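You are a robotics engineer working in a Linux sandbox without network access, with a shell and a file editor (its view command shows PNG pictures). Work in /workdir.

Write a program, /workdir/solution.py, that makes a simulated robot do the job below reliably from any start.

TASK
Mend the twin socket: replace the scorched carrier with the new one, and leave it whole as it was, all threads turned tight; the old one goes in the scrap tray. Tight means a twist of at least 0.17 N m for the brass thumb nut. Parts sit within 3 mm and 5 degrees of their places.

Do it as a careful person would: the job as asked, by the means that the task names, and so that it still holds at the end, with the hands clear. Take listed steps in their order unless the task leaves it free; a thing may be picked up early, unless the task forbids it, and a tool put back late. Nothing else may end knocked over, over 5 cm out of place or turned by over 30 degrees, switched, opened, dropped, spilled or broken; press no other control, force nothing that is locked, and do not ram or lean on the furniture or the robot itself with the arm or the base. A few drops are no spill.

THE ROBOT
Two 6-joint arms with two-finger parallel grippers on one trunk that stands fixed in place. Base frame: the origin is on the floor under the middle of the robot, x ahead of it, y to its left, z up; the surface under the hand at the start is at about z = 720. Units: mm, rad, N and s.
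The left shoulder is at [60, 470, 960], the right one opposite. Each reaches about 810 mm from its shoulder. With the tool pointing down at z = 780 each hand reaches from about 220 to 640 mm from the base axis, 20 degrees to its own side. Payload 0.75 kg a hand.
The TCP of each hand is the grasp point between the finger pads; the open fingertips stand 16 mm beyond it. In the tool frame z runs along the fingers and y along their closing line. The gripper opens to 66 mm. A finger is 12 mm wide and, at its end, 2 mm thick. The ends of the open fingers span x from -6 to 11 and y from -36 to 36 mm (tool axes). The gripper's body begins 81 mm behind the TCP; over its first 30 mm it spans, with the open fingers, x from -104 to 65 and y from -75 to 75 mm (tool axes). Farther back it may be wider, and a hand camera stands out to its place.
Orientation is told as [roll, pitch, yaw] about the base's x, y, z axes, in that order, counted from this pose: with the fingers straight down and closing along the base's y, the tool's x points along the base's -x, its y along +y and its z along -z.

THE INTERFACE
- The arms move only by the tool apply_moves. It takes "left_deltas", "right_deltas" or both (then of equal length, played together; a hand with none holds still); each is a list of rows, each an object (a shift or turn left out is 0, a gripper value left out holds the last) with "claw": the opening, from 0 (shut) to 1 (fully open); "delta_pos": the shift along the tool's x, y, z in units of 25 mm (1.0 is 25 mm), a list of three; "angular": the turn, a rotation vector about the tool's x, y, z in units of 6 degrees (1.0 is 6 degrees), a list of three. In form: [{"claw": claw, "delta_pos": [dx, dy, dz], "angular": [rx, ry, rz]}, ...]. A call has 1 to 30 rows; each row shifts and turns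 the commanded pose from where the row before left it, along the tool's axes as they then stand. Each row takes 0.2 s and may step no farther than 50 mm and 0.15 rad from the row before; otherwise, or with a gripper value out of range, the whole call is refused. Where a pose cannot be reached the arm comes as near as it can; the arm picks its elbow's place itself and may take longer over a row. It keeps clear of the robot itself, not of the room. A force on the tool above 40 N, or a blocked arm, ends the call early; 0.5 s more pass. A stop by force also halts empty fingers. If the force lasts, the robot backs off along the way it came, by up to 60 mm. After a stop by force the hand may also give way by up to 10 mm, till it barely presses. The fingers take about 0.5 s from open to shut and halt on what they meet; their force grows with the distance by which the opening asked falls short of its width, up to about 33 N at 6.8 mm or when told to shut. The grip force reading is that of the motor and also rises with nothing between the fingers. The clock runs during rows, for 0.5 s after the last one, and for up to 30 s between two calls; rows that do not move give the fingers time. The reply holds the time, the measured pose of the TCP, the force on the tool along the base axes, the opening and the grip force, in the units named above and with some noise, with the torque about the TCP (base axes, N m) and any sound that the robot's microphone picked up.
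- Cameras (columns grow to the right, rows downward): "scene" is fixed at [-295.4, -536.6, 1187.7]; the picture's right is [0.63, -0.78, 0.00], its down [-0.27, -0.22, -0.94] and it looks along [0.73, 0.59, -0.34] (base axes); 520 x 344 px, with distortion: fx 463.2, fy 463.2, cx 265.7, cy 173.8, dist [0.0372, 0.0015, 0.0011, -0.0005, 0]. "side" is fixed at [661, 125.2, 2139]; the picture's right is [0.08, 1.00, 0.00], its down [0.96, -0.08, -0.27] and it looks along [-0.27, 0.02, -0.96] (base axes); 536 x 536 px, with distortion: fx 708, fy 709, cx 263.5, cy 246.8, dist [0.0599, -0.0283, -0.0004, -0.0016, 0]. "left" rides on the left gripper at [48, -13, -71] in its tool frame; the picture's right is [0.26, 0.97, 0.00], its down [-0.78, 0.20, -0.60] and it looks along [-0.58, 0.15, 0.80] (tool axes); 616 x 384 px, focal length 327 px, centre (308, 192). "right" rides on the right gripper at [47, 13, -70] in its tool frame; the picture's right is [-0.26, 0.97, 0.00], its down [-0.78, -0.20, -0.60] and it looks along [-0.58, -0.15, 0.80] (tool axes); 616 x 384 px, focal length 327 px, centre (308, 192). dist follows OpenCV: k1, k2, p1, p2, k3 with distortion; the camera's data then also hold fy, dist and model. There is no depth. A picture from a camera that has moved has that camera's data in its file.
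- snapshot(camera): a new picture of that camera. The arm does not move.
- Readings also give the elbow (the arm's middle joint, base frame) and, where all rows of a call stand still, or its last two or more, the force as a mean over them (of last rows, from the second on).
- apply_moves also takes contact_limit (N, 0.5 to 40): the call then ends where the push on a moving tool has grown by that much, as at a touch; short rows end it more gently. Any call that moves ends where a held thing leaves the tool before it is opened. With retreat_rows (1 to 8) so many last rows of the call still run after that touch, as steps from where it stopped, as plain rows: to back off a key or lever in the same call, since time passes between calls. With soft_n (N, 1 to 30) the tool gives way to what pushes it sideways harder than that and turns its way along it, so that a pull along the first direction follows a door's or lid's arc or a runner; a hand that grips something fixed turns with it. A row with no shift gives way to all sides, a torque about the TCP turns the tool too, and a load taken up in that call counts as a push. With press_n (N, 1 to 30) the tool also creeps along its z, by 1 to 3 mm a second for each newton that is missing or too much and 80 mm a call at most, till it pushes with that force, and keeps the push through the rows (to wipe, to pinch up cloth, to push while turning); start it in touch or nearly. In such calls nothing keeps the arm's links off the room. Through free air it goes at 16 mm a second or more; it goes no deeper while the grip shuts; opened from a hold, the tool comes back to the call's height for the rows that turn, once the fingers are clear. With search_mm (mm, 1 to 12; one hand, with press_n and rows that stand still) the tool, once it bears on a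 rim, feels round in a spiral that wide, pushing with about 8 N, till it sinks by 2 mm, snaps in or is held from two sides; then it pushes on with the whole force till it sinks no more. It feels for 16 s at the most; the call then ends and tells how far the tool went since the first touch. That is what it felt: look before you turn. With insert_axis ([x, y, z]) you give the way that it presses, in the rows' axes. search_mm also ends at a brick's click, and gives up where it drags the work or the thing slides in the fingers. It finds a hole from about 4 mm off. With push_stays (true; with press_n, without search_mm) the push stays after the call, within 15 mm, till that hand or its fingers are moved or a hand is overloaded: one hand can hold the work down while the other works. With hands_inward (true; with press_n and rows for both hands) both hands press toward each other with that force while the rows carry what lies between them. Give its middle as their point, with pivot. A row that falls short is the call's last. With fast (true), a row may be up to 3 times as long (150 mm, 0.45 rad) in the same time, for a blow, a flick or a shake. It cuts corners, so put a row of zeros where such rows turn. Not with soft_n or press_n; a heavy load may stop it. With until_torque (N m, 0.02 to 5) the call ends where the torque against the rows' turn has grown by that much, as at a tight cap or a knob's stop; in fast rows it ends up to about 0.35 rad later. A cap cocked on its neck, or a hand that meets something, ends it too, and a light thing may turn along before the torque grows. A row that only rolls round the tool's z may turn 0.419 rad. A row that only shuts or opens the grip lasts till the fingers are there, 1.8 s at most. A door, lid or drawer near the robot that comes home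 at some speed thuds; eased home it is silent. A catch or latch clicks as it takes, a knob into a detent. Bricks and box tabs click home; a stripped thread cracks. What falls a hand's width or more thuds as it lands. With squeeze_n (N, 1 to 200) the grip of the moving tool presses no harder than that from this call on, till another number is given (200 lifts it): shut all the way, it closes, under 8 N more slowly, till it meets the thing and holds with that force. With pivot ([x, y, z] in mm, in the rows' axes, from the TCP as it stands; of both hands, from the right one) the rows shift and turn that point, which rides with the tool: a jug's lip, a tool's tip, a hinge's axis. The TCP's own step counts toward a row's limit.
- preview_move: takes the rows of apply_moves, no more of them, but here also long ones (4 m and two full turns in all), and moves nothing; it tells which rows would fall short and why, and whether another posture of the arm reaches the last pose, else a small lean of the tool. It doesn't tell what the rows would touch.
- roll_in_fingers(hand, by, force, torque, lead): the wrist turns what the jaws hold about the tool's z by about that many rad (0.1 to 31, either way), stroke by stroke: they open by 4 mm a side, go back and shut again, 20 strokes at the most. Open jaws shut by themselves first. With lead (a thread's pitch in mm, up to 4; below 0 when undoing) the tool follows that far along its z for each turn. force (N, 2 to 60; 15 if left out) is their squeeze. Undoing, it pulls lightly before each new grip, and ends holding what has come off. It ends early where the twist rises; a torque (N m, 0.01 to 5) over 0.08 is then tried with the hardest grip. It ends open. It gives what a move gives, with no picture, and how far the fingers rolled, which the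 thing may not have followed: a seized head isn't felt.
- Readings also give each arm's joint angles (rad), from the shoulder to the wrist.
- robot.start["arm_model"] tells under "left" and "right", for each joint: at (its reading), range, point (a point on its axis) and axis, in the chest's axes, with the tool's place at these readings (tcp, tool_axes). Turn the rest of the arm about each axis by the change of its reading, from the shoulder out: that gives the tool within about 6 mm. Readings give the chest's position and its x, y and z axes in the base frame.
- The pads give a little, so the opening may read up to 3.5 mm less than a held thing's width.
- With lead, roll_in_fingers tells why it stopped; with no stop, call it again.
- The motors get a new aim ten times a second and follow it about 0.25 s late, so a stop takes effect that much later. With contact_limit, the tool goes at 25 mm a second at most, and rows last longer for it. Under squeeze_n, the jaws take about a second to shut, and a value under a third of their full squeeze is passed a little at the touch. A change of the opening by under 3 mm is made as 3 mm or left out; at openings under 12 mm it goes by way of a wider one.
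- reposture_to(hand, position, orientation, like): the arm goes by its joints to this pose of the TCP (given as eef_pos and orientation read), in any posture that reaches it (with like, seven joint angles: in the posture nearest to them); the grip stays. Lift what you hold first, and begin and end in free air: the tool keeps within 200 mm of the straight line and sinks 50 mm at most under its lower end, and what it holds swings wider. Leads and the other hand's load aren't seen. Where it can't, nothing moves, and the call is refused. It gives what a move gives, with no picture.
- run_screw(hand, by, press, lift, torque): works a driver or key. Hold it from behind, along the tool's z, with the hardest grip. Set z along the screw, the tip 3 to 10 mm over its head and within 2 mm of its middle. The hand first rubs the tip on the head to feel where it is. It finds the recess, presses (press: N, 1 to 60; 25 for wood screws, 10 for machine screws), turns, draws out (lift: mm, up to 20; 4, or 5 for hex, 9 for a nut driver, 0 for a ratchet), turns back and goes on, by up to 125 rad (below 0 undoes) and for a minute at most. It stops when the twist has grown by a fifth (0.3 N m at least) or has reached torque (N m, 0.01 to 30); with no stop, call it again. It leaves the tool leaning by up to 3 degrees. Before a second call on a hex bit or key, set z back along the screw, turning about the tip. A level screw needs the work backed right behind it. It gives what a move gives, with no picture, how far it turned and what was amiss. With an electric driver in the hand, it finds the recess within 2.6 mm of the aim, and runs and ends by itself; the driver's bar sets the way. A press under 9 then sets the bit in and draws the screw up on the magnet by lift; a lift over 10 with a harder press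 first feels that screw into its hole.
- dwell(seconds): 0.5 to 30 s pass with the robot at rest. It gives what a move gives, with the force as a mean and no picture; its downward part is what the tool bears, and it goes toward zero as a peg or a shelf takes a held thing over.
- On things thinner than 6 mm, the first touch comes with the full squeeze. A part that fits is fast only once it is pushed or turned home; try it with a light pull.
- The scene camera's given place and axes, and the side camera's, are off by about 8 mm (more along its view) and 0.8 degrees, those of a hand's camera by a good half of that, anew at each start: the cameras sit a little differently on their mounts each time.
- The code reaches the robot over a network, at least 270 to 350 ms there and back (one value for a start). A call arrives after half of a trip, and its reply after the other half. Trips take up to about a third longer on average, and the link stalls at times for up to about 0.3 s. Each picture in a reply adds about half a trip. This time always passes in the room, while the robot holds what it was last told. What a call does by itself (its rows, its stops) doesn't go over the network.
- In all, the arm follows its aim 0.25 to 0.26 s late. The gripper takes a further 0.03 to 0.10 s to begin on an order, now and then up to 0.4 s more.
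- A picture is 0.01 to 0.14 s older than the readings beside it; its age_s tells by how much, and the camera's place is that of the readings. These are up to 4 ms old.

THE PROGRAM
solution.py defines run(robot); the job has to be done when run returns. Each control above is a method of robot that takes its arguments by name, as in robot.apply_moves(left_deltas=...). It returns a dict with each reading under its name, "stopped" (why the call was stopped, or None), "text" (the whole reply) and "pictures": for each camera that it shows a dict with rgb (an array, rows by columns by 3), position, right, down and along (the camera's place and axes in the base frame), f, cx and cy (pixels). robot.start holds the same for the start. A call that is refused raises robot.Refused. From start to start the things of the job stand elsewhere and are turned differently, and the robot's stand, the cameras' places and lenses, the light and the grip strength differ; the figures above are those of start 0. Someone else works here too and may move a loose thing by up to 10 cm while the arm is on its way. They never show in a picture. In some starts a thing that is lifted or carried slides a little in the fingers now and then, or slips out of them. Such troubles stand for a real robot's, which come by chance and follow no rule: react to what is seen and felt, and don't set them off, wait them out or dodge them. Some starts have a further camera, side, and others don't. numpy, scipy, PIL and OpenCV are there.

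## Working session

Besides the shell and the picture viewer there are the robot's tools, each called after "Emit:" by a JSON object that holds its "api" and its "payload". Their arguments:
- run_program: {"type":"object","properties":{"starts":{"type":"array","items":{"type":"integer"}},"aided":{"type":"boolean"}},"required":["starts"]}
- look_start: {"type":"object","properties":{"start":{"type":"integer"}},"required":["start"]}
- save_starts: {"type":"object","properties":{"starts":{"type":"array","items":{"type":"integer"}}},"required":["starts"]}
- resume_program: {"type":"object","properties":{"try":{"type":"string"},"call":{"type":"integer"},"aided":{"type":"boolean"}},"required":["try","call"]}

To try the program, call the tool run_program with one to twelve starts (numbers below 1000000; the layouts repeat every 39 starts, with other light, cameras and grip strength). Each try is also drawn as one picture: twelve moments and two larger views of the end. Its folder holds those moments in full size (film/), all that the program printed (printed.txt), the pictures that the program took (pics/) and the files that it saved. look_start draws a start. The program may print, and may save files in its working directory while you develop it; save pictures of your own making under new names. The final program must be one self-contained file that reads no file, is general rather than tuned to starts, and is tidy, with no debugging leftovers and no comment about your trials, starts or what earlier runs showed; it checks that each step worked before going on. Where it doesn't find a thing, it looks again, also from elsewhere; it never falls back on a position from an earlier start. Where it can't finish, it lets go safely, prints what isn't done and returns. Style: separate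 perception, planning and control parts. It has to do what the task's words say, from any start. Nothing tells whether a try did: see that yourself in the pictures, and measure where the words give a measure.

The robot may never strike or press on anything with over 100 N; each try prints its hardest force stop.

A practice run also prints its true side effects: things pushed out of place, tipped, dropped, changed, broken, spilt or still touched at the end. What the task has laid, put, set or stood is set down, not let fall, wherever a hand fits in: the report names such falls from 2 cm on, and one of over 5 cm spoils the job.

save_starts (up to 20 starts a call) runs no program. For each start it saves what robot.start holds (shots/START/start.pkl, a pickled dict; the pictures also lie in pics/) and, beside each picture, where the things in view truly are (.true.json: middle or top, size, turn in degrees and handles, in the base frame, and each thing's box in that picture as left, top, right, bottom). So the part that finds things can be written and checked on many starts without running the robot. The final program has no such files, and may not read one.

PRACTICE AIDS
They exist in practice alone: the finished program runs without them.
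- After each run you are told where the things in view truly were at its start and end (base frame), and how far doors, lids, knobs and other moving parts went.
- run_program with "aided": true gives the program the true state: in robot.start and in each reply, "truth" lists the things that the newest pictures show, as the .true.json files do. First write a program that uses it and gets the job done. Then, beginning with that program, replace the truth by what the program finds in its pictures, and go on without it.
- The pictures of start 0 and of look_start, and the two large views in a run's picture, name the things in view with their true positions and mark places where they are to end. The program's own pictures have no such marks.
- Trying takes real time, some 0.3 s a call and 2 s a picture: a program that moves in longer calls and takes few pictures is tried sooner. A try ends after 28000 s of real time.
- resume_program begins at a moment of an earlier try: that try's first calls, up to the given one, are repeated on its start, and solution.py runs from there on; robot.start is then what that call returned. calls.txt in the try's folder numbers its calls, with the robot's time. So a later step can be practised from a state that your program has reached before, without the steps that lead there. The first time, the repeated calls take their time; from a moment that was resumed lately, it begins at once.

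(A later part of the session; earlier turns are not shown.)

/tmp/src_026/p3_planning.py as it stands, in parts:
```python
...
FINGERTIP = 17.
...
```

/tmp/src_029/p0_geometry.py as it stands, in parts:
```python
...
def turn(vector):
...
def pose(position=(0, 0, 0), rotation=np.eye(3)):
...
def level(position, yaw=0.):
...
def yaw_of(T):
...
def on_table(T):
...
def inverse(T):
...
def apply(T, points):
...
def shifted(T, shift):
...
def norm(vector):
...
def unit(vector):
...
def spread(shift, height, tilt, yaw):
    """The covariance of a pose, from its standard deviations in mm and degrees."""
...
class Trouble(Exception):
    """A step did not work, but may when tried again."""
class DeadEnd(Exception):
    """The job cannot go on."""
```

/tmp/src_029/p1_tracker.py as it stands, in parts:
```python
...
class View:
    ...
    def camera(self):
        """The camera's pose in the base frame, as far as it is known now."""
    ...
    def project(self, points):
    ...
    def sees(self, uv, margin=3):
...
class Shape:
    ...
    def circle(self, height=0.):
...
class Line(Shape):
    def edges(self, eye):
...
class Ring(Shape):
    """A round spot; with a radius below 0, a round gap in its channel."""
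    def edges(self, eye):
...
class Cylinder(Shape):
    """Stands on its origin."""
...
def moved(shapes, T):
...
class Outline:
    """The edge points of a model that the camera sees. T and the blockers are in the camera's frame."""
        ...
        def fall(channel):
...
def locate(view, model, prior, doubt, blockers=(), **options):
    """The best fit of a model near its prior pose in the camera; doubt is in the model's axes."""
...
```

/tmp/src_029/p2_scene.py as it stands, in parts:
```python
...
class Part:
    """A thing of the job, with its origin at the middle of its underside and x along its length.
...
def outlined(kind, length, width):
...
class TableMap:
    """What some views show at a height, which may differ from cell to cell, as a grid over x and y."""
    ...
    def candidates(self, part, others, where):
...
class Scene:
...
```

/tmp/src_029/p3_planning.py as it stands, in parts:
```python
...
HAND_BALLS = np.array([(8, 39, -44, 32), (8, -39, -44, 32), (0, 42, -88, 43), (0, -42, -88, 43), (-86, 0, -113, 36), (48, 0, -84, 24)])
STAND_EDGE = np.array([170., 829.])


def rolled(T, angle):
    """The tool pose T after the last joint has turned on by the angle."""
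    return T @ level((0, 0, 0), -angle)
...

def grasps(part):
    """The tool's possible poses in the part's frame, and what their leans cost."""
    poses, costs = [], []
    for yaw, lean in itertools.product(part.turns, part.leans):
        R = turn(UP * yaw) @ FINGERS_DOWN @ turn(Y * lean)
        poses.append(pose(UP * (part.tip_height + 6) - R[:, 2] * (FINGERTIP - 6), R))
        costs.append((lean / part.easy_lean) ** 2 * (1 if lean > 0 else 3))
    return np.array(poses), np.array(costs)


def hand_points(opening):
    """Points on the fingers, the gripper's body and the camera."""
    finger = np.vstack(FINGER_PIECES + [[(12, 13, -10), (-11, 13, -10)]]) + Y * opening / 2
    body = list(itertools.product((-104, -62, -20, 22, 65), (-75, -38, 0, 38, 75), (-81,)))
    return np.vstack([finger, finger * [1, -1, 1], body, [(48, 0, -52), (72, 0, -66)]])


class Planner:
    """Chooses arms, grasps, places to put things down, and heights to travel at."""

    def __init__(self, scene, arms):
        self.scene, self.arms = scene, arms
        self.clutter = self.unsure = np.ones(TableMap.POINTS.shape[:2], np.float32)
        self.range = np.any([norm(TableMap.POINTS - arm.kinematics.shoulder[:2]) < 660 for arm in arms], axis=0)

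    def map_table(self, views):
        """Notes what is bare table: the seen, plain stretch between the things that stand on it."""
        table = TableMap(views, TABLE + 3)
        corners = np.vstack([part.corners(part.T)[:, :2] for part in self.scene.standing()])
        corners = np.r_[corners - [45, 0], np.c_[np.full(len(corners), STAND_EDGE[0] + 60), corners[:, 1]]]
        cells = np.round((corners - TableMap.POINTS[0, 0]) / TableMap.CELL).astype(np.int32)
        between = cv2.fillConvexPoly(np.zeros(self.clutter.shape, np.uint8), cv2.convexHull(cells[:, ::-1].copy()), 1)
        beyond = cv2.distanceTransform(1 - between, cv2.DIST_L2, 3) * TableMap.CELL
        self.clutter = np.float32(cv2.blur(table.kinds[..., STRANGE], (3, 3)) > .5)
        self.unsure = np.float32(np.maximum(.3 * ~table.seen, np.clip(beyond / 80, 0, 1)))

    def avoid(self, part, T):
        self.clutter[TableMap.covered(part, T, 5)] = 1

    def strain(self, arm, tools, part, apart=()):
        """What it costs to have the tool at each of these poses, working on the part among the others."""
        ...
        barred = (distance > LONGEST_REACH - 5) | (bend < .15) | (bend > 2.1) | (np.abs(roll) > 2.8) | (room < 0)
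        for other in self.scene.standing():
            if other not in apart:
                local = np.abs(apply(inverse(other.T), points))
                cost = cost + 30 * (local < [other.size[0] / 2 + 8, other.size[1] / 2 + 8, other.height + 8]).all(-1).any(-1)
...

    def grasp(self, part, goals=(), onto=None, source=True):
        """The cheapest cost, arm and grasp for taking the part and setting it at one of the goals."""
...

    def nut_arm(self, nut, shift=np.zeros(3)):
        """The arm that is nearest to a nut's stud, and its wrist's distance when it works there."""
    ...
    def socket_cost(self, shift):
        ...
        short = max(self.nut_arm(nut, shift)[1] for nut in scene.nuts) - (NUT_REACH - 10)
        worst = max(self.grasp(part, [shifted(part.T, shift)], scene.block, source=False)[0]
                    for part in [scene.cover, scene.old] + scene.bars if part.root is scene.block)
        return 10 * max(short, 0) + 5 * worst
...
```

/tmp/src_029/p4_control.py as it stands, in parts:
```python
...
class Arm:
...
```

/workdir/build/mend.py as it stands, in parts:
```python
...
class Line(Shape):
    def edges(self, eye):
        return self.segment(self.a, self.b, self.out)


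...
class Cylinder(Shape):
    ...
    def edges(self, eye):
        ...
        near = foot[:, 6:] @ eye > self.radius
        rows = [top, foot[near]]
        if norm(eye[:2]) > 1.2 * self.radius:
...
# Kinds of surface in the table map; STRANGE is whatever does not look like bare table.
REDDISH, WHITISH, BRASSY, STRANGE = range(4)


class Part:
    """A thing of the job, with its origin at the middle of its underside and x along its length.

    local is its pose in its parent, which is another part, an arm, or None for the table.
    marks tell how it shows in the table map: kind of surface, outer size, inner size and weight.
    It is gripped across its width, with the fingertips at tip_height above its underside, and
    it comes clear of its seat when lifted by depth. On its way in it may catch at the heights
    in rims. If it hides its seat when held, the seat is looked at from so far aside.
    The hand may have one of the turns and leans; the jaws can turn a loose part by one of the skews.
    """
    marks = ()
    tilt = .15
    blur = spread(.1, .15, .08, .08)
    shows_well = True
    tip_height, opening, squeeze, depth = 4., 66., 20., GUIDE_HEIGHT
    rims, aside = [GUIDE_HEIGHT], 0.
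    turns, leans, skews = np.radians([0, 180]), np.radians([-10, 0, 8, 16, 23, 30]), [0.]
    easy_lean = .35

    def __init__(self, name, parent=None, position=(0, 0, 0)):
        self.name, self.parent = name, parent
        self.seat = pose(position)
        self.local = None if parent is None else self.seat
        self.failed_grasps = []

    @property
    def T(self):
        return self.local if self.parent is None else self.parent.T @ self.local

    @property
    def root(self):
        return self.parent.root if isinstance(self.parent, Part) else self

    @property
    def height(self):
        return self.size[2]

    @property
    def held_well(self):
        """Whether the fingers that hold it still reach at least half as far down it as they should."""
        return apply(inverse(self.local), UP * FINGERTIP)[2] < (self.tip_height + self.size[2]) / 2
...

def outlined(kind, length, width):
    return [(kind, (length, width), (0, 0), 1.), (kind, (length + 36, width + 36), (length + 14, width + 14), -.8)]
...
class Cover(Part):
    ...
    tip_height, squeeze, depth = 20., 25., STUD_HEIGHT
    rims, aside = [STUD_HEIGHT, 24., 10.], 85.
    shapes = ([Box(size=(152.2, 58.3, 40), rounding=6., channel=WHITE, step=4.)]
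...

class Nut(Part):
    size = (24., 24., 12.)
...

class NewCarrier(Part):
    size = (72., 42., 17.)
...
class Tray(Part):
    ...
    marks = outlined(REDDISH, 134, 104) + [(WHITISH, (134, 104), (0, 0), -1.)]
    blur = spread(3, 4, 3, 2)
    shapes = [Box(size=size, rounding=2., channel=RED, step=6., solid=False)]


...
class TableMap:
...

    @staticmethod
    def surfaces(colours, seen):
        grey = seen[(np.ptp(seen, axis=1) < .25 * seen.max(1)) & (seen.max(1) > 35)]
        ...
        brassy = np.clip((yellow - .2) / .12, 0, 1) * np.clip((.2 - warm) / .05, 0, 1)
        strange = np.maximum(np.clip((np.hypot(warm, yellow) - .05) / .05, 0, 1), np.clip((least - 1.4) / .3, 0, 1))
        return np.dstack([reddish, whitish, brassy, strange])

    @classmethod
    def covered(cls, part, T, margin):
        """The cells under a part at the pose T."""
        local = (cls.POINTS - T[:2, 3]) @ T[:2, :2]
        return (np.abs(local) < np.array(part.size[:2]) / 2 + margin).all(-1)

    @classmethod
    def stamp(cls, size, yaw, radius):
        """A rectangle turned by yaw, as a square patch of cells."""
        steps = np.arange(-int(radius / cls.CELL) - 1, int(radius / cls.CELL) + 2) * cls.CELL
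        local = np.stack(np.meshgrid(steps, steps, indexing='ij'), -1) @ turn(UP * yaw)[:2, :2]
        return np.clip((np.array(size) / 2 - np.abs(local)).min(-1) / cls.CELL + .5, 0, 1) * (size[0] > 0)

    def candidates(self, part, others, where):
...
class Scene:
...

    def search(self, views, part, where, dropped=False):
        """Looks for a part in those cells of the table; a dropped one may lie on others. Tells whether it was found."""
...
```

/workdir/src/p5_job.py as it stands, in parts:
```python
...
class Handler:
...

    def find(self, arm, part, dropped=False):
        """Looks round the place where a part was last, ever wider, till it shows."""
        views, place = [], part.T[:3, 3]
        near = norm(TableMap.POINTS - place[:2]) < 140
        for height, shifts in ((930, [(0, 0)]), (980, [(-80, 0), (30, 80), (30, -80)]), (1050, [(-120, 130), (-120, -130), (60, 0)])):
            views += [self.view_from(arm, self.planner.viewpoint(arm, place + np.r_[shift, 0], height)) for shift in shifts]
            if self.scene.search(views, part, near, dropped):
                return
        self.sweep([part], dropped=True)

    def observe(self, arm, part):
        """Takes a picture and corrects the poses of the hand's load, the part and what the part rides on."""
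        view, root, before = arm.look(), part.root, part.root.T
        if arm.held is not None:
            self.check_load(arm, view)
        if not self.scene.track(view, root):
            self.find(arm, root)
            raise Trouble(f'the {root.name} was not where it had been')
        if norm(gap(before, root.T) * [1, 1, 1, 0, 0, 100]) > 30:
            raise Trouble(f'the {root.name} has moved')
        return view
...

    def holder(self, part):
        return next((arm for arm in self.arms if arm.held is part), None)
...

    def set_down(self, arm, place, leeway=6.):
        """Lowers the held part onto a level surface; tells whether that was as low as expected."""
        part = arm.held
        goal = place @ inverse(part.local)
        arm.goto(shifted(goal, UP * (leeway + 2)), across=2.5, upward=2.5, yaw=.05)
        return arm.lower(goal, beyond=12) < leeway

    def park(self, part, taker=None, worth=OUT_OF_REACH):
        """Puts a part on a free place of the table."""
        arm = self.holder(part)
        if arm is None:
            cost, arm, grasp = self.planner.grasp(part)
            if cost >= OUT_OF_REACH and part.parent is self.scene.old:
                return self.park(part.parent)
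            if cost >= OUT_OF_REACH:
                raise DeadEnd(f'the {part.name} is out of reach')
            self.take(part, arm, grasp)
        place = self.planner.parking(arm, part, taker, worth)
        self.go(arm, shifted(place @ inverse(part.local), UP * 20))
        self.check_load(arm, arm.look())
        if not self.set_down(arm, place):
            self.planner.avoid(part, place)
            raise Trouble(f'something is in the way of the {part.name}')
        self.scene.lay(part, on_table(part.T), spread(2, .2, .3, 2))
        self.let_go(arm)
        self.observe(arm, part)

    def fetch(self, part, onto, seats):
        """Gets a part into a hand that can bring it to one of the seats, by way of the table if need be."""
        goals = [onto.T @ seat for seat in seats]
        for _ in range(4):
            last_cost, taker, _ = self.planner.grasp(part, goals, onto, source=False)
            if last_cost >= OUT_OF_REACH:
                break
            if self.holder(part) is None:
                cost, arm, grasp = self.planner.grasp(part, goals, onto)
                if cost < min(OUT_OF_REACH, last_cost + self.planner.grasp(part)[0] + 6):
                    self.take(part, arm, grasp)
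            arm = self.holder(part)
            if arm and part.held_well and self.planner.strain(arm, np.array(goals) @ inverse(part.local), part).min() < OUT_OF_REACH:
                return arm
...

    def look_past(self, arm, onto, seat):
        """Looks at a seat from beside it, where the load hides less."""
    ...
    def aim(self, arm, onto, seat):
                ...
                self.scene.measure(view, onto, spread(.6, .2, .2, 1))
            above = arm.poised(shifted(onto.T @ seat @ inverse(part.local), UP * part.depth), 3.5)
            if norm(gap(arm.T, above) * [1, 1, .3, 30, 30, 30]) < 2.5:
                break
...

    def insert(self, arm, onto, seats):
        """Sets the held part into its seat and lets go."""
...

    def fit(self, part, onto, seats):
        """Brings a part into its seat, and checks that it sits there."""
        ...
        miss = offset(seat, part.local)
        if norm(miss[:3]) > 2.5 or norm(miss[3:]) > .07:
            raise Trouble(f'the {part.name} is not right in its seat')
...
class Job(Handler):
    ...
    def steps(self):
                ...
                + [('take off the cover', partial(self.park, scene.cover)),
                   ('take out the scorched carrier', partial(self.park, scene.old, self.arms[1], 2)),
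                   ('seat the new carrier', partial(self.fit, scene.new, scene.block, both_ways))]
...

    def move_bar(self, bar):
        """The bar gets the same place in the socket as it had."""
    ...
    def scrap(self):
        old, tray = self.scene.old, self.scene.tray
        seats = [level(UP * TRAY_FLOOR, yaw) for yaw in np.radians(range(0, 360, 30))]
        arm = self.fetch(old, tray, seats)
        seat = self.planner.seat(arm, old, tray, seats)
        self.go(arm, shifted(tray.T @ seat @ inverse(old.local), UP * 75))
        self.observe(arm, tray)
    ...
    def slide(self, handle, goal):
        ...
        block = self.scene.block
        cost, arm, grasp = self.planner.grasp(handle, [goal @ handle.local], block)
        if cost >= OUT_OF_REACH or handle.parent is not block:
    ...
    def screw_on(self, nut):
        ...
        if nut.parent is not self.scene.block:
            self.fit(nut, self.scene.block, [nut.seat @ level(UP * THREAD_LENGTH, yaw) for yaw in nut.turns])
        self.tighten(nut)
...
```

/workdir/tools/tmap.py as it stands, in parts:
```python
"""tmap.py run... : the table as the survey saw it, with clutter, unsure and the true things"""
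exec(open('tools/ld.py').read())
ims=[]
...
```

View /tmp/m.png

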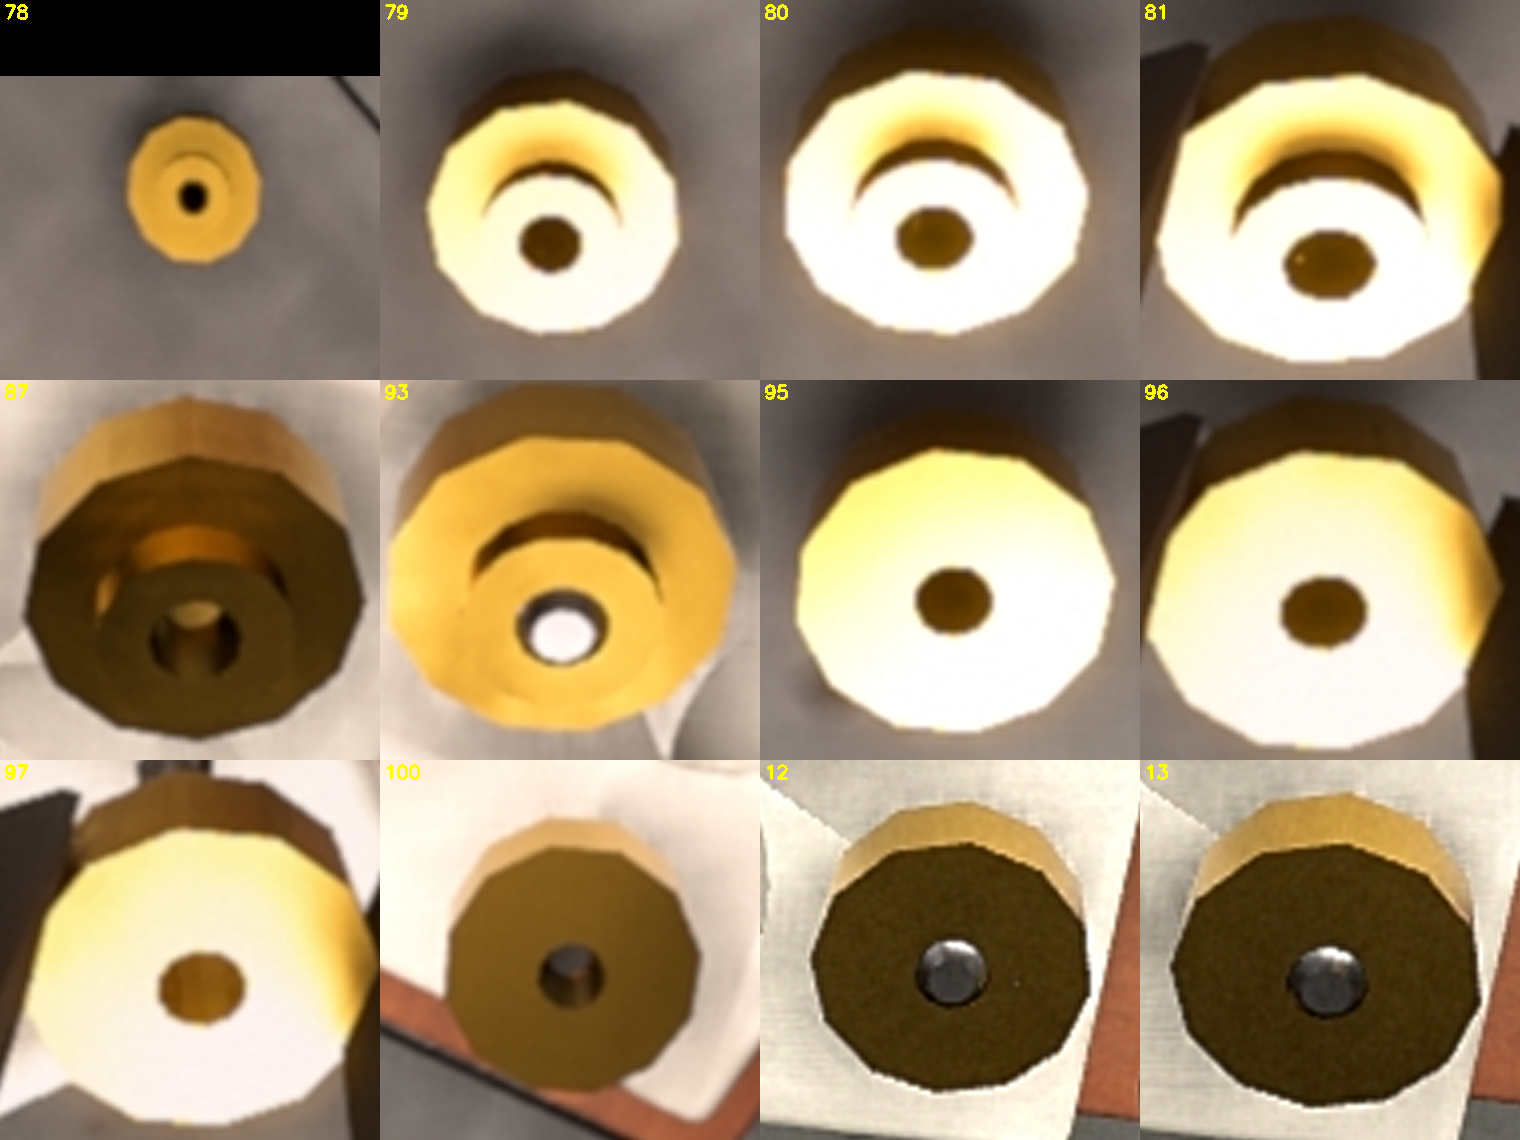

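```bash
cd /workdir; python3 - <<'P'
exec(open('tools/ed.py').read())
# ---------------- tracker
sub('p1','''    def edges(self, eye):
        return self.circle()
''','''    def edges(self, eye):
        return self.circle()[:None if unit(eye)[2] > .2 else 0]
''')
sub('p1','rows = [top, foot[near]]','rows = [top[near | (eye[2] > self.height)], foot[near | (eye[2] < 0)]]')
# ---------------- scene
sub('p2','''REDDISH, WHITISH, BRASSY, STRANGE = range(4)''','''REDDISH, WHITISH, BRASSY, GREENISH, STRANGE = range(5)''')
sub('p2','''        strange = np.maximum(''','''        greenish = np.clip((-warm - .04) / .04, 0, 1)
        strange = np.maximum(''')
sub('p2','[reddish, whitish, brassy, strange]','[reddish, whitish, brassy, greenish, strange]')
put('p2','class Part:','def outlined','''class Part:
    """A thing of the job, with its origin at the middle of its underside and x along its length.

    local is its pose in its parent, which is another part, an arm, or None for the table.
    marks tell how it shows in the table map: kind of surface, outer size, inner size and weight.
    It is gripped across its width, with the fingertips at tip_height above its underside, and
    it comes clear of its seat when lifted by depth. On its way in it may catch at the heights
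    in rims, and it is home when it reads less than slack too high. If it hides its seat when
    held, the seat is looked at from so far aside.
    The hand may have one of the turns and leans; the jaws can turn a loose part by one of the skews.
    """
    marks = ()
    tilt = .15
    blur = spread(.1, .15, .08, .08)
    shows_well = True
    tip_height, opening, squeeze, depth = 4., 66., 20., GUIDE_HEIGHT
    rims, slack, aside = [GUIDE_HEIGHT], 1.8, 0.
    turns, leans, skews = np.radians([0, 180]), np.radians([-10, 0, 8, 16, 23, 30]), [0.]
    easy_lean = .35
    attitudes, attitude = [None], None

    def __init__(self, name, parent=None, position=(0, 0, 0)):
        self.name, self.parent = name, parent
        self.seat = pose(position)
        self.local = None if parent is None else self.seat
        self.failed_grasps = []

    @property
    def T(self):
        return self.local if self.parent is None else self.parent.T @ self.local

    @property
    def root(self):
        return self.parent.root if isinstance(self.parent, Part) else self

    @property
    def height(self):
        return self.size[2]

    @property
    def held_well(self):
        """Whether the fingers that hold it still reach at least half as far down it as they should."""
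        return apply(inverse(self.local), UP * FINGERTIP)[2] < (self.tip_height + self.size[2]) / 2

    def corners(self, T):
        """The corners of its underside when it is at T."""
        return apply(T, np.c_[CORNERS, np.zeros(4)] * self.size / 2)

    def lie(self, attitude):
        """Only a small part has more than one attitude."""


class SmallPart(Part):
    """A brass part, which may lie tipped over after a fall.

    Its attitude is then the number of quarter turns about the line along which it must be gripped
    to be turned back, and its axes, size and grasps are those of the body as it lies.
    """
    attitudes, frame, crosswise = [None, 1, 2], np.eye(4), 0.

    def lie(self, attitude):
        kind, before = type(self), self.frame
        for name in ('frame', 'size', 'shapes', 'marks', 'tip_height', 'opening', 'turns', 'leans', 'easy_lean'):
            setattr(self, name, getattr(kind, name))
        if attitude is not None:
            R = turn(Y * attitude * np.pi / 2) @ turn(UP * self.crosswise)
            self.size = np.abs(R) @ kind.size
            self.frame = pose((UP * self.size[2] - R @ UP * kind.size[2]) / 2, R)
            self.shapes, self.marks = moved(kind.shapes, self.frame), outlined(BRASSY, *np.maximum(self.size[:2], 12))
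            self.tip_height, self.opening = max(self.size[2] / 2 - 4, 1.5), min(self.size[1] + 14, Part.opening)
            self.turns, self.leans, self.easy_lean = Part.turns if attitude == 1 else kind.turns, np.radians([0, 20, 40, -48]), .6
        self.attitude, self.local = attitude, self.local @ before @ inverse(self.frame)


''')
sub('p2','''    rims, aside = [STUD_HEIGHT, 24., 10.], 85.''','''    rims, slack, aside = [STUD_HEIGHT, 24., 10.], 4.5, 85.''')
put('p2','class Nut(Part):','class NewCarrier','''class Nut(SmallPart):
    size = (24., 24., 12.)
    marks = outlined(BRASSY, 20, 20)
    tip_height, opening, squeeze, depth = 3.8, 36., 33., 8.
    rims, slack, tight = [depth], 4.4, False
    turns, leans, easy_lean = np.radians(np.arange(0, 360, 45)), np.radians([0, 16, 30]), .12
    shapes = [Cylinder((0, 0, 2.3), radius=12.15, height=8.8, channel=METAL, step=2.),
              Ring((0, 0, 11.1), radius=3.1, channel=METAL, sunk=True, step=1.5),
              Cylinder((0, 0, -.7), radius=6., height=3., channel=METAL, step=2.),
              Ring(pose((0, 0, -.7), FINGERS_DOWN), radius=2.9, channel=METAL, sunk=True, step=1.5)]


class Bar(SmallPart):
    size, crosswise = (58., 8., 20.), np.pi / 2
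    marks = outlined(BRASSY, 58, 12)
    tip_height, opening, depth = 11.5, 14.5, 9.
    rims = [depth]
    shapes = ([Box(size=size, rounding=1.5, channel=METAL, step=2.)]
              + [Ring((side * 22.8, 0, 20), radius=2.3, channel=DARK, sunk=True, step=1.5) for side in (-1, 1)]
              + [Ring((0, 0, 20.3), radius=2.6, channel=METAL, sunk=True, step=1.5)])


''')
sub('p2','''    @classmethod
    def covered(''','''    @classmethod
    def cells(cls, points):
        """The indices of the cells under the points."""
        index = np.clip(np.round((points[..., :2] - cls.POINTS[0, 0]) / cls.CELL), 0, np.array(cls.POINTS.shape[:2]) - 1)
        return tuple(np.moveaxis(index.astype(np.int32), -1, 0))

    @classmethod
    def distances(cls, region):
        """How far each cell is from a region."""
        return cv2.distanceTransform(np.uint8(region == 0), cv2.DIST_L2, 3) * cls.CELL

    @classmethod
    def covered(''')
put('p2','    def search(self, views',None,'''    def sightings(self, views, part, where, dropped):
        """The places where the views of one eye show the part: how well, the fit, its view, a first pose and its doubt."""
        family, model, floor = self.family(part), self.model(part), np.full(where.shape, TABLE)
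        others = [other for other in self.known() if other not in family and other.root.parent is None]
        for other in others if dropped else ():
            top = other.T[2, 3] + (TRAY_FLOOR if other is self.tray else other.size[2])
            floor = np.maximum(floor, top * TableMap.covered(other, other.T, 0))
        for cell, yaw, likeness in TableMap(views, floor + .8 * part.size[2]).candidates(part, others, where):
            height, tilt = (4 + .2 * (floor[cell] - TABLE), 11) if dropped else (.2 + part.tilt / 2, part.tilt)
            yaws = sorted((yaw, yaw + np.pi), key=lambda yaw: 0 if part.local is None else -np.cos(yaw - yaw_of(part.T)))
            for yaw in yaws[:2 if part.attitude == 1 else 1]:
                T = level(np.r_[TableMap.POINTS[cell], floor[cell]], yaw)
                view = max(views, key=lambda view: len(Outline(view, model, inverse(view.camera) @ T).points) / norm(gap(T, view.camera)[:3]))
                doubt = spread(7, 6 + height / 2, max(3, tilt), 5 if max(part.size) > 30 else 20)
                fit = locate(view, model, inverse(view.camera) @ T, doubt, self.blockers(view, part))
                T = view.camera @ fit.T
                if fit.good and fit.share > .55 and np.degrees(np.arccos(min(T[2, 2], 1))) < 12 + 1.5 * tilt:
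                    T = level(np.r_[T[:2, 3], floor[cell] + part.tilt / 2], yaw_of(T))
                    yield fit.score * (.5 + likeness), fit, view, T, spread(100, height, tilt, 30)

    def search(self, views, part, where, dropped=False):
        """Looks for a part in those cells of the table; a dropped one may lie on others. Tells whether it was found."""
        found, before = [], part.attitude
        for attitude, eye in itertools.product(part.attitudes, {view.eye: None for view in views}):
            part.lie(attitude)
            own = [view for view in views if view.eye is eye]
            found += [(*sighting, attitude) for sighting in self.sightings(own, part, where, dropped)]
        part.lie(before)
        if found:
            _, fit, view, T, doubt, attitude = max(found, key=lambda option: option[0])
            part.lie(attitude)
            self.lay(part, T, doubt)
            self.account_for_travel(view)
            self.absorb(view, part, fit)
        return bool(found)
''')
# ---------------- planning
sub('p3','''STAND_EDGE = np.array([170., 829.])
''','''STAND_EDGE = np.array([170., 829.])

# Points on the gripper's body and on its camera.
HAND_BODY = np.array(list(itertools.product((-104, -62, -20, 22, 65), (-75, -38, 0, 38, 75), (-81,))) + [(48, 0, -52), (70, 0, -66)])
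''')
put('p3','def grasps(part):','    def avoid(self','''def grasps(part):
    """The tool's possible poses in the part's frame, and what their leans cost."""
    poses, costs = [], []
    for yaw, lean in itertools.product(part.turns, part.leans):
        R = turn(UP * yaw) @ FINGERS_DOWN @ turn(Y * lean)
        grasp = pose(-R[:, 2] * (FINGERTIP - 6), R)
        poses.append(shifted(grasp, UP * (part.tip_height - apply(grasp, FINGER_PIECES[0])[:, 2].min())))
        costs.append((lean / part.easy_lean) ** 2 * (1 if lean > 0 else 3))
    return np.array(poses), np.array(costs)


def tips_up(part, hold):
    """Whether a fallen part comes nearer to upright when a hand that has this hold on it leans over the other way."""
    return hold[2, 2] > -.87 and (part.attitude == 2 or (part.attitude == 1 and hold[0, 2] < 0))


def hold_on_table(part):
    """The tool's pose in the frame of the part that it holds, with no more lean than the table leaves room for."""
    holds = [pose(rotation=turn(Y * angle)) @ inverse(part.local) for angle in np.radians(sorted(range(-40, 41, 2), key=abs))]
    return next((hold for hold in holds if apply(hold, HAND_BODY)[:, 2].min() > 8), holds[0])


def hand_points(opening):
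    finger = np.vstack(FINGER_PIECES + [[(12, 13, -10), (-11, 13, -10)]]) + Y * opening / 2
    return np.vstack([HAND_BODY, finger, finger * [1, -1, 1]])


class Planner:
    """Chooses arms, grasps, places to put things down, and heights to travel at.

    An option is a cost, an arm and a grasp. clutter and unsure tell where the table is taken and where it may
    end; relief is the height that the body of a hand must keep above.
    """

    def __init__(self, scene, arms):
        self.scene, self.arms = scene, arms
        self.clutter, self.unsure, self.relief = np.zeros((3, *TableMap.POINTS.shape[:2]), np.float32)
        self.distance = {arm: norm(TableMap.POINTS - arm.kinematics.shoulder[:2]) for arm in arms}
        self.range = np.minimum(*self.distance.values()) < 660

    def map_table(self, views):
        """Notes what is bare table: the seen, plain stretch between the things of the job. What stands beyond may be tall."""
        table, standing = TableMap(views, TABLE + 3), self.scene.standing()
        corners = np.vstack([part.corners(part.T)[:, :2] for part in standing])
        corners = np.r_[corners, np.c_[np.full(len(corners), corners[:, 0].min()), corners[:, 1]]]
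        hull = cv2.convexHull(np.stack(TableMap.cells(corners)[::-1], -1))
        beyond = TableMap.distances(cv2.fillConvexPoly(np.zeros(self.clutter.shape, np.uint8), hull, 1))
        strange = cv2.blur(table.kinds[..., STRANGE], (3, 3)) > .5
        foreign = strange & (beyond > 15) & (TableMap.distances(table.kinds[..., GREENISH] > .5) > 9)
        foreign &= ~np.any([TableMap.covered(part, part.T, 45) for part in standing], axis=0)
        tall = cv2.blur(np.float32(foreign), (9, 9)) > .3
        self.clutter = np.float32(strange | (TableMap.POINTS[..., 0] < STAND_EDGE[0] + 35))
        self.unsure = np.float32(np.maximum(.3 * ~table.seen, np.clip(beyond / 80, 0, 1)))
        self.relief = TABLE + 20 * (TableMap.distances(strange) < 20) + 300 * (TableMap.distances(tall) < 50)

''')
sub('p3','''        for other in self.scene.standing():
            if other not in apart:
''','''        if self.scene.block not in apart:
            body = points[..., :len(HAND_BODY), :]
            cost = cost + 30 * (body[..., 2] < self.relief[TableMap.cells(body)]).any(-1)
        for other in self.scene.standing():
            if other not in apart:
''')
put('p3','    def grasp(self, part, goals','    def nut_arm','''    def options(self, part, onto=None, goals=()):
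        """The options for holding a part, each with its cost for setting the part at the best of the goals."""
        poses, costs = grasps(part)
        options = []
        for arm in self.arms:
            strain = 0 if onto is None else self.strain(arm, np.array(goals)[:, None] @ poses, part, [part.root, onto.root]).min(0)
            options += [(cost, arm, grasp) for cost, grasp in zip(costs + strain, poses)]
        return sorted(options, key=lambda option: option[0])

    def grasp(self, part, options=None):
        """The best of the options when the cost of taking the part from where it is now is added."""
        priced = []
        for (cost, arm, grasp), skew in itertools.product(options or self.options(part), part.skews if part.parent is None else [0.]):
            grasp = level((0, 0, 0), skew) @ grasp
            cost += 10 * abs(skew) + 5 * sum(np.allclose(grasp, failed) for failed in part.failed_grasps)
            priced.append((cost + self.strain(arm, part.T @ grasp, part, [part.root]), arm, grasp))
        return min(priced, key=lambda option: option[0])

    def seat(self, arm, part, onto, seats):
        """Of equal seats for a held part, the one that suits the arm best."""
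        tools = onto.T @ np.array(seats) @ inverse(part.local)
        return seats[self.strain(arm, tools, part, [onto.root]).argmin()]

    def free_places(self, part, preference):
        """The places on the table that suit a part best, and their costs; preference is an added cost for each cell."""
        taken = self.clutter.copy()
        for other in self.scene.standing():
            taken[TableMap.covered(other, other.T, 12)] = 1
        places, costs = [], []
        for turned in np.radians(np.arange(-180, 180, 30)):
            yaw, cost = yaw_of(part.T) + turned, preference + .1 * turned ** 2
            for grid, margin, weight in ((taken, 7, 1500), (taken, 18, 60), (taken, 40, 15), (self.unsure, 12, 50)):
                size = np.array(part.size[:2]) + 2 * margin + [0, 8]
                stamp = TableMap.stamp(size, yaw, norm(size) / 2)
                cost = cost + weight * cv2.filter2D(grid, -1, stamp / stamp.sum(), borderType=cv2.BORDER_REPLICATE)
            cost, points = cost[::4, ::4].ravel(), TableMap.POINTS[::4, ::4].reshape(-1, 2)
            for cell in np.argsort(cost)[:400]:
                places.append(level(np.r_[points[cell], TABLE], yaw))
                costs.append(cost[cell])
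        return np.array(places), np.array(costs)

    def parking(self, arm, part, onward=(), worth=OUT_OF_REACH):
        """A free place for a held part. It may cost so much more if one of the onward options can take the part from there.

        Without any, the stretch that both arms reach is rather kept free for what has to change hands.
        """
        def stretch(arm):
            return np.maximum((self.distance[arm] - 580) / 25, 0) ** 2

        onward = [option for option in onward if option[0] < min(onward[0][0] + 15, OUT_OF_REACH)]
        preference = stretch(arm) + norm(TableMap.POINTS - part.T[:2, 3]) / 250 + ((TableMap.POINTS[..., 0] - 340) / 70) ** 2
        if onward:
            preference += np.min([stretch(taker) for taker in {option[1] for option in onward}], axis=0).clip(0, worth)
        else:
            preference += np.clip((620 + part.size[0] / 2 - np.maximum(*self.distance.values())) / 12, 0, 5)
        places, costs = self.free_places(part, preference)
        costs += self.strain(arm, places @ hold_on_table(part), part)
        if onward:
            later = np.min([cost + self.strain(taker, places @ grasp, part) for cost, taker, grasp in onward], axis=0)
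            costs += (later - onward[0][0]).clip(0, worth)
        if costs.min() >= 2 * OUT_OF_REACH or self.strain(arm, places[costs.argmin()] @ hold_on_table(part), part) >= OUT_OF_REACH:
            raise DeadEnd(f'there is no place to put the {part.name} down')
        return places[costs.argmin()]

    def travel_height(self, arm, goal):
        """The tool's lowest height that takes the hand and its load over all on the way."""
        here, load = arm.T, arm.held
        way = here[:3, 3] + np.linspace(0, 1, 30)[:, None] * (goal[:3, 3] - here[:3, 3])
        radius, below = 55., FINGERTIP + 12
        if load is not None:
            radius = max(radius, norm(np.array(load.size[:2])) / 2 + 15)
            below = max(here[2, 3] - load.corners(load.T)[:, 2].min(), FINGERTIP)
        body = 15 - min((HAND_BODY @ T[2, :3]).min() for T in (here, goal))
        height = TABLE + 15 + max(below, body)
        for other in self.scene.standing():
            outside = np.abs(apply(inverse(other.T), way)[:, :2]) - np.array(other.size[:2]) / 2
            for within, depth in ((radius, below), (170, body)):
                if norm(np.maximum(outside, 0)).min() < within:
                    height = max(height, other.T[2, 3] + other.height + depth)
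        return height + 10

''')
sub('p3','''        worst = max(self.grasp(part, [shifted(part.T, shift)], scene.block, source=False)[0]
''','''        worst = max(self.options(part, scene.block, [shifted(part.T, shift)])[0][0]
''')
P
sed -n '/def parking/,/return places/p' src/p3_planning.py | head -5
```

```text
    def parking(self, arm, part, onward=(), worth=OUT_OF_REACH):
        """A free place for a held part. It may cost so much more if one of the onward options can take the part from there.

        Without any, the stretch that both arms reach is rather kept free for what has to change hands.
        """
```

```bash
cd /workdir; python3 - <<'P'
exec(open('tools/ed.py').read())
put('p3','        costs += self.strain(arm, places @ hold_on_table(part), part)\n','    def travel_height','''        strain = self.strain(arm, places @ hold_on_table(part), part)
        if strain.min() >= OUT_OF_REACH:
            raise DeadEnd(f'there is no place to put the {part.name} down')
        places, costs = places[strain < OUT_OF_REACH], (costs + strain)[strain < OUT_OF_REACH]
        if onward:
            later = np.min([cost + self.strain(taker, places @ grasp, part) for cost, taker, grasp in onward], axis=0)
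            costs += (later - onward[0][0]).clip(0, worth)
        return places[costs.argmin()]

''')
put('p5','    def find(self, arm','    def observe(self','''    def find(self, arm, part, dropped=False):
        """Looks round the place where a part was last, ever wider, till it shows."""
        views, place = [], part.T[:3, 3]
        near = norm(TableMap.POINTS - place[:2]) < 140
        for height, shifts in ((930, [(0, 0)]), (980, [(-80, 0), (30, 80), (30, -80)]), (1050, [(-120, 130), (-120, -130), (60, 0)])):
            views += [self.view_from(arm, self.planner.viewpoint(arm, place + np.r_[shift, 0], height)) for shift in shifts]
            if self.scene.search(views, part, near, dropped or part.attitude is not None):
                break
        else:
            self.sweep([part], dropped=True)
        if isinstance(part, SmallPart):
            self.inspect(part)

    def inspect(self, part):
        """Takes a close look at which way up a small part lies."""
        arm, goal = self.planner.close_viewpoint(part)
        views = [self.view_from(arm, goal)]
        self.scene.search(views, part, norm(TableMap.POINTS - part.T[:2, 3]) < 30, dropped=True)

''')
sub('p5','''    def holder(self, part):''','''    def require_reach(self, arm, goal):
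        """A load that has slid in the fingers may put the hand's goal out of reach."""
        if self.planner.strain(arm, goal, arm.held) >= OUT_OF_REACH:
            raise Trouble(f'the {arm.held.name} has shifted in the fingers')

    def holder(self, part):''')
put('p5','    def set_down(self','    def look_past','''    def set_down(self, arm, place, leeway=6.):
        """Lowers the held part onto a level surface; tells whether that was as low as expected."""
        goal = place @ hold_on_table(arm.held)
        self.require_reach(arm, goal)
        arm.goto(shifted(goal, UP * (leeway + 2)), across=2.5, upward=2.5, yaw=.05)
        return arm.lower(goal, beyond=12) < leeway

    def park(self, part, onward=(), worth=OUT_OF_REACH):
        """Puts a part on a free place of the table, from where it can go on by one of those options."""
        arm = self.holder(part)
        if arm is None:
            cost, arm, grasp = self.planner.grasp(part)
            if cost >= OUT_OF_REACH and part.parent is self.scene.old:
                return self.park(part.parent)
            if cost >= OUT_OF_REACH:
                raise DeadEnd(f'the {part.name} is out of reach')
            self.take(part, arm, grasp)
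        place = self.planner.parking(arm, part, onward, worth)
        self.go(arm, shifted(place @ hold_on_table(part), UP * 20))
        self.check_load(arm, arm.look())
        if not self.set_down(arm, place):
            self.planner.avoid(part, place)
            raise Trouble(f'something is in the way of the {part.name}')
        self.scene.lay(part, on_table(part.T), spread(2, .2, .3, 2))
        self.let_go(arm)
        if part.attitude is None:
            self.observe(arm, part)

    def stand_up(self, part):
        """Turns a fallen part back up, a quarter turn at a time, by a grip that leans one way and is set down leaning the other."""
        def tipping():
            return [option for option in self.planner.options(part) if tips_up(part, option[2])]

        for attempt in range(8):
            if part.attitude == 0 and self.holder(part) is None:
                part.lie(None)
                self.inspect(part)
            if part.attitude is None:
                return
            if self.holder(part) is None:
                cost, arm, grasp = self.planner.grasp(part, tipping())
                if cost < 20 + 10 * attempt:
                    self.take(part, arm, grasp)
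            if self.holder(part) and tips_up(part, inverse(part.local)):
                part.local = part.local @ level((0, 0, 0), np.pi * (part.local[2, 0] > 0))
                part.lie(part.attitude - 1)
            self.park(part, tipping(), 40)
        raise DeadEnd(f'the {part.name} cannot be stood up')

    def fetch(self, part, onto, seats):
        """Gets a part into a hand that can bring it to one of the seats, by way of the table if need be."""
        self.stand_up(part)
        goals = [onto.T @ seat for seat in seats]
        for _ in range(4):
            options = self.planner.options(part, onto, goals)
            if options[0][0] >= OUT_OF_REACH:
                break
            if self.holder(part) is None:
                cost, arm, grasp = self.planner.grasp(part, options)
                if cost < min(OUT_OF_REACH, options[0][0] + self.planner.grasp(part)[0] + 6):
                    self.take(part, arm, grasp)
            arm = self.holder(part)
            if arm and part.held_well and self.planner.strain(arm, np.array(goals) @ inverse(part.local), part).min() < OUT_OF_REACH:
                return arm
            self.park(part, options)
        raise DeadEnd(f'no hand can bring the {part.name} to the {onto.name}')

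''')
sub('p5','''            above = arm.poised(shifted(onto.T @ seat @ inverse(part.local), UP * part.depth), 3.5)
''','''            self.require_reach(arm, onto.T @ seat @ inverse(part.local))
            above = arm.poised(shifted(onto.T @ seat @ inverse(part.local), UP * part.depth), 3.5)
''')
put('p5','    def insert(self','    def fit(self','''    def sink_home(self, arm, goal):
        """Lowers the load the rest of the way, stirring it if an end stays up; tells whether it is home."""
        slack = arm.held.slack
        arm.lower(at_height(arm.T, goal[2, 3]), beyond=4)
        for radii in ((.6, 2.), (1.5, 3.)):
            if arm.T[2, 3] > goal[2, 3] + slack / 2:
                arm.stir(goal, *radii)
        return arm.T[2, 3] < goal[2, 3] + slack

    def insert(self, arm, onto, seats):
        """Sets the held part into its seat and lets go."""
        part = arm.held
        seat = self.planner.seat(arm, part, onto, seats)
        self.go(arm, shifted(onto.T @ seat @ inverse(part.local), UP * (part.depth + 15)))
        for nudge in NUDGES:
            if part.aside:
                self.look_past(arm, onto, seat)
            goal = self.aim(arm, onto, shifted(seat, np.r_[nudge, 0]))
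            self.scene.loosen(onto.root, spread(1, 0, 0, .5))
            if all(self.pass_rim(arm, shifted(goal, UP * rim)) for rim in part.rims) and self.sink_home(arm, goal):
                part.parent, part.local = onto, seat
                self.let_go(arm)
                return seat
            arm.rise(goal[2, 3] + part.depth + 6 - arm.T[2, 3], step=4., free=False)
            if not part.held_well:
                break
        raise Trouble(f'the {part.name} did not go in')

''')
sub('p5','norm(miss[3:]) > .07:','norm(miss[3:]) > max(.07, 3 / part.size[0]):')
sub('p5','''partial(self.park, scene.old, self.arms[1], 2)),''','''self.take_out),''')
sub('p5','''    def move_bar(self, bar):''','''    def take_out(self):
        """Puts the scorched carrier down, if possible where the hand that reaches the tray can take it."""
        old, tray = self.scene.old, self.scene.tray
        self.park(old, self.planner.options(old, tray, [tray.T @ seat for seat in tray.seats]), 6)

    def move_bar(self, bar):''')
sub('p5','''        seats = [level(UP * TRAY_FLOOR, yaw) for yaw in np.radians(range(0, 360, 30))]
        arm = self.fetch(old, tray, seats)
        seat = self.planner.seat(arm, old, tray, seats)
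''','''        arm = self.fetch(old, tray, tray.seats)
        seat = self.planner.seat(arm, old, tray, tray.seats)
''')
sub('p2','''    blur = spread(3, 4, 3, 2)
''','''    blur = spread(3, 4, 3, 2)
    seats = [level(UP * TRAY_FLOOR, yaw) for yaw in np.radians(range(0, 360, 30))]
''')
sub('p5','self.planner.grasp(handle, [goal @ handle.local], block)','self.planner.grasp(handle, self.planner.options(handle, block, [goal @ handle.local]))')
sub('p5','for yaw in nut.turns])','for yaw in Nut.turns])')
sub('p3','''    @staticmethod
    def viewpoint''','''    def close_viewpoint(self, part):
        """An arm, and a tool pose from which its camera sees a part on the table closely and from the side."""
        choices = []
        for arm, yaw in itertools.product(self.arms, (*part.turns, np.pi / 2, -np.pi / 2)):
            goal = on_table(part.T) @ level((0, 0, 0), yaw) @ pose((-35, 0, part.T[2, 3] - TABLE + 65), FINGERS_DOWN)
            choices.append((self.strain(arm, goal, part) + 8 * (yaw not in part.turns), arm, goal))
        cost, arm, goal = min(choices, key=lambda choice: choice[0])
        return arm, goal if cost < 30 else self.viewpoint(arm, part.T[:3, 3], 860)

    @staticmethod
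    def viewpoint''')
P
tools/build.sh; cat > tools/park.py <<'P'
"""park.py run... : replays the survey of a run, then plans the slide and all parkings offline, and draws them"""
exec(open('tools/ld.py').read())
ims=[]
for run in sys.argv[1:]:
    V=list(views(run,range(1,12)));job=V[-1][1];vs=[]
    for i,j,a,v in V[:10]:
        v.eye=[x for x in job.arms if x.side==a.side][0].eye; vs.append(v)
    sc=job.scene;P=job.planner=Planner(sc,job.arms);P.map_table(vs);t0=time.time()
    pts=np.dstack([TableMap.POINTS,np.full(P.clutter.shape,723.)]);tot=0;W=1e-12
    for v in vs:
        l=apply(inverse(v.camera),pts);uv=v.project(l).astype(np.float32);st=(v.camera[2,3]-723)/norm(l);w=v.sees(uv)*(l[...,2]>0)*(st>.5)*st**16
        tot=tot+cv2.remap(v.rgb,uv[...,0],uv[...,1],1)*w[...,None];W=W+w
    im=cv2.resize((tot/W[...,None]).astype(np.uint8),None,fx=1.5,fy=1.5)
    for g,c in((P.relief>900,(255,0,255)),(P.unsure>.35,(0,255,255))):
        cv2.drawContours(im,cv2.findContours(cv2.resize(g.astype(np.uint8),None,fx=1.5,fy=1.5),cv2.RETR_LIST,1)[0],-1,c,1)
    def box(part,c):
        q=part.corners(part.T)[[0,1,3,2],:2];cv2.polylines(im,[((q-TableMap.POINTS[0,0])/2)[:,::-1].astype(np.int32)],True,c,2)
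    sc.block.local=shifted(sc.block.T,P.socket_shift());box(sc.block,(255,128,0));out=[]
    def park(part,c,onward=(),worth=1e3):
        cost,arm,g=P.grasp(part);T=part.T@g
        class A: pass
        a=A();a.T=T;part.parent,part.local=a,inverse(g)
        place=P.parking(arm,part,onward,worth);s=P.strain(arm,place@g,part);part.parent,part.local=None,place;box(part,c);out.append('%s%.0f/%.0f'%(arm.side[0],cost,s))
    def direct(part,onto,goals):
        o=P.options(part,onto,goals);c=P.grasp(part,o)[0];return c<min(1e3,o[0][0]+P.grasp(part)[0]+6),c,o
    try:
        for n in sc.nuts: park(n,(255,255,0))
        park(sc.cover,(255,255,255));tg=[sc.tray.T@s for s in sc.tray.seats]
        park(sc.old,(0,0,0),P.options(sc.old,sc.tray,tg),6)
        ok,c,o=direct(sc.new,sc.block,[sc.block.T@sc.old.seat,sc.block.T@sc.old.seat@level((0,0,0),np.pi)]);out.append('| new %.0f'%c)
        if not ok: park(sc.new,(0,255,0),o)
        sc.new.parent,sc.new.local=sc.block,sc.old.seat
        for b in sc.bars:
            ok,c,o=direct(b,sc.new,[sc.new.T@b.seat]);out.append('bar %.0f%s'%(c,'' if ok else '!'));b.parent=sc.new
        ok,c,o=direct(sc.old,sc.tray,tg);out.append('scrap %.0f'%c)
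        if not ok: park(sc.old,(0,0,255),o);out.append('%.0f'%direct(sc.old,sc.tray,tg)[1])
        sc.old.parent,sc.old.local=sc.tray,sc.tray.seats[0]
        ok,c,o=direct(sc.cover,sc.block,[sc.block.T@sc.cover.seat]);out.append('cover %.0f%s'%(c,'' if ok else '!'));sc.cover.parent,sc.cover.local=sc.block,sc.cover.seat
        for n in sc.nuts:
            ok,c,o=direct(n,sc.block,[sc.block.T@n.seat@level(UP*6,y) for y in n.turns]);out.append('nut %.0f%s'%(c,'' if ok else '!'));n.parent,n.local=sc.block,n.seat
    except DeadEnd as e: out.append(str(e))
    print(run,*out,'(%.0fs)'%(time.time()-t0))
    cv2.putText(im,run,(4,18),0,.6,(255,255,0),2);ims.append(im[:250,40:560])
ims+=[ims[0]*0]*(-len(ims)%3)
cv2.imwrite('/tmp/m.png',np.vstack([np.hstack(ims[k:k+3]) for k in range(0,len(ims),3)])[...,::-1])
P
python3 tools/park.py 029_start{0,4,6,7,13,15,25,29,33,36} 027_start{19,20,21,24} 025_start38
```

```text
029_start0 r1/0 l1/0 r2/2 r2/1 | new 2 bar 4 bar 2 scrap 1 cover 2 nut 1 nut 1 (3s)
029_start4 r0/0 r3/0 r0/5 r0/0 | new 1012 l2/0 bar 0 bar 0 scrap 0 cover 2 nut 0 nut 3 (6s)
029_start6 r2/0 l1/0 l1/4 l1/1 | new 5 bar 2 bar 2 scrap 4 cover 6 nut 2 nut 1 (3s)
029_start7 l0/0 l0/4 l0/2 l0/34 | new 1 bar 32 bar 32 scrap 30 cover 0 nut 0 nut 4 (3s)
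029_start13 l2/0 l0/0 l0/0 l0/0 | new 3 bar 1 bar 0 scrap 46 l0/2 1 cover 0 nut 2 nut 0 (4s)
029_start15 l1/0 l0/0 l0/1 l0/1 | new 1 bar 0 bar 5 scrap 0 cover 0 nut 1 nut 0 (3s)
029_start25 l0/0 l0/1 l0/2 l0/0 | new 7 bar 0 bar 0 scrap 1 cover 2 nut 1 nut 1 (3s)
029_start29 l0/0 l0/0 l0/5 l0/4 | new 1 bar 2 bar 9! scrap 1 cover 3 nut 0 nut 0 (5s)
029_start33 l3/0 l0/0 l0/0 l0/2 | new 3 bar 3 bar 31! scrap 1 cover 0 nut 3 nut 0 (5s)
029_start36 l2/0 l0/0 l1/0 l1/0 | new 1 bar 2 bar 0 scrap 0 cover 1 nut 3 nut 0 (5s)Traceback (most recent call last):
  File "/workdir/tools/park.py", line 27, in <module>
    for n in sc.nuts: park(n,(255,255,0))
                      ~~~~^^^^^^^^^^^^^^^
  File "/workdir/tools/park.py", line 20, in park
    cost,arm,g=P.grasp(part);T=part.T@g
               ~~~~~~~^^^^^^
  File "/workdir/build/mend.py", line 994, in grasp
    cost += 10 * abs(skew) + 5 * sum(np.allclose(grasp, failed) for failed in part.failed_grasps)
                                                                              ^^^^^^^^^^^^^^^^^^
AttributeError: 'Nut' object has no attribute 'failed_grasps'
```

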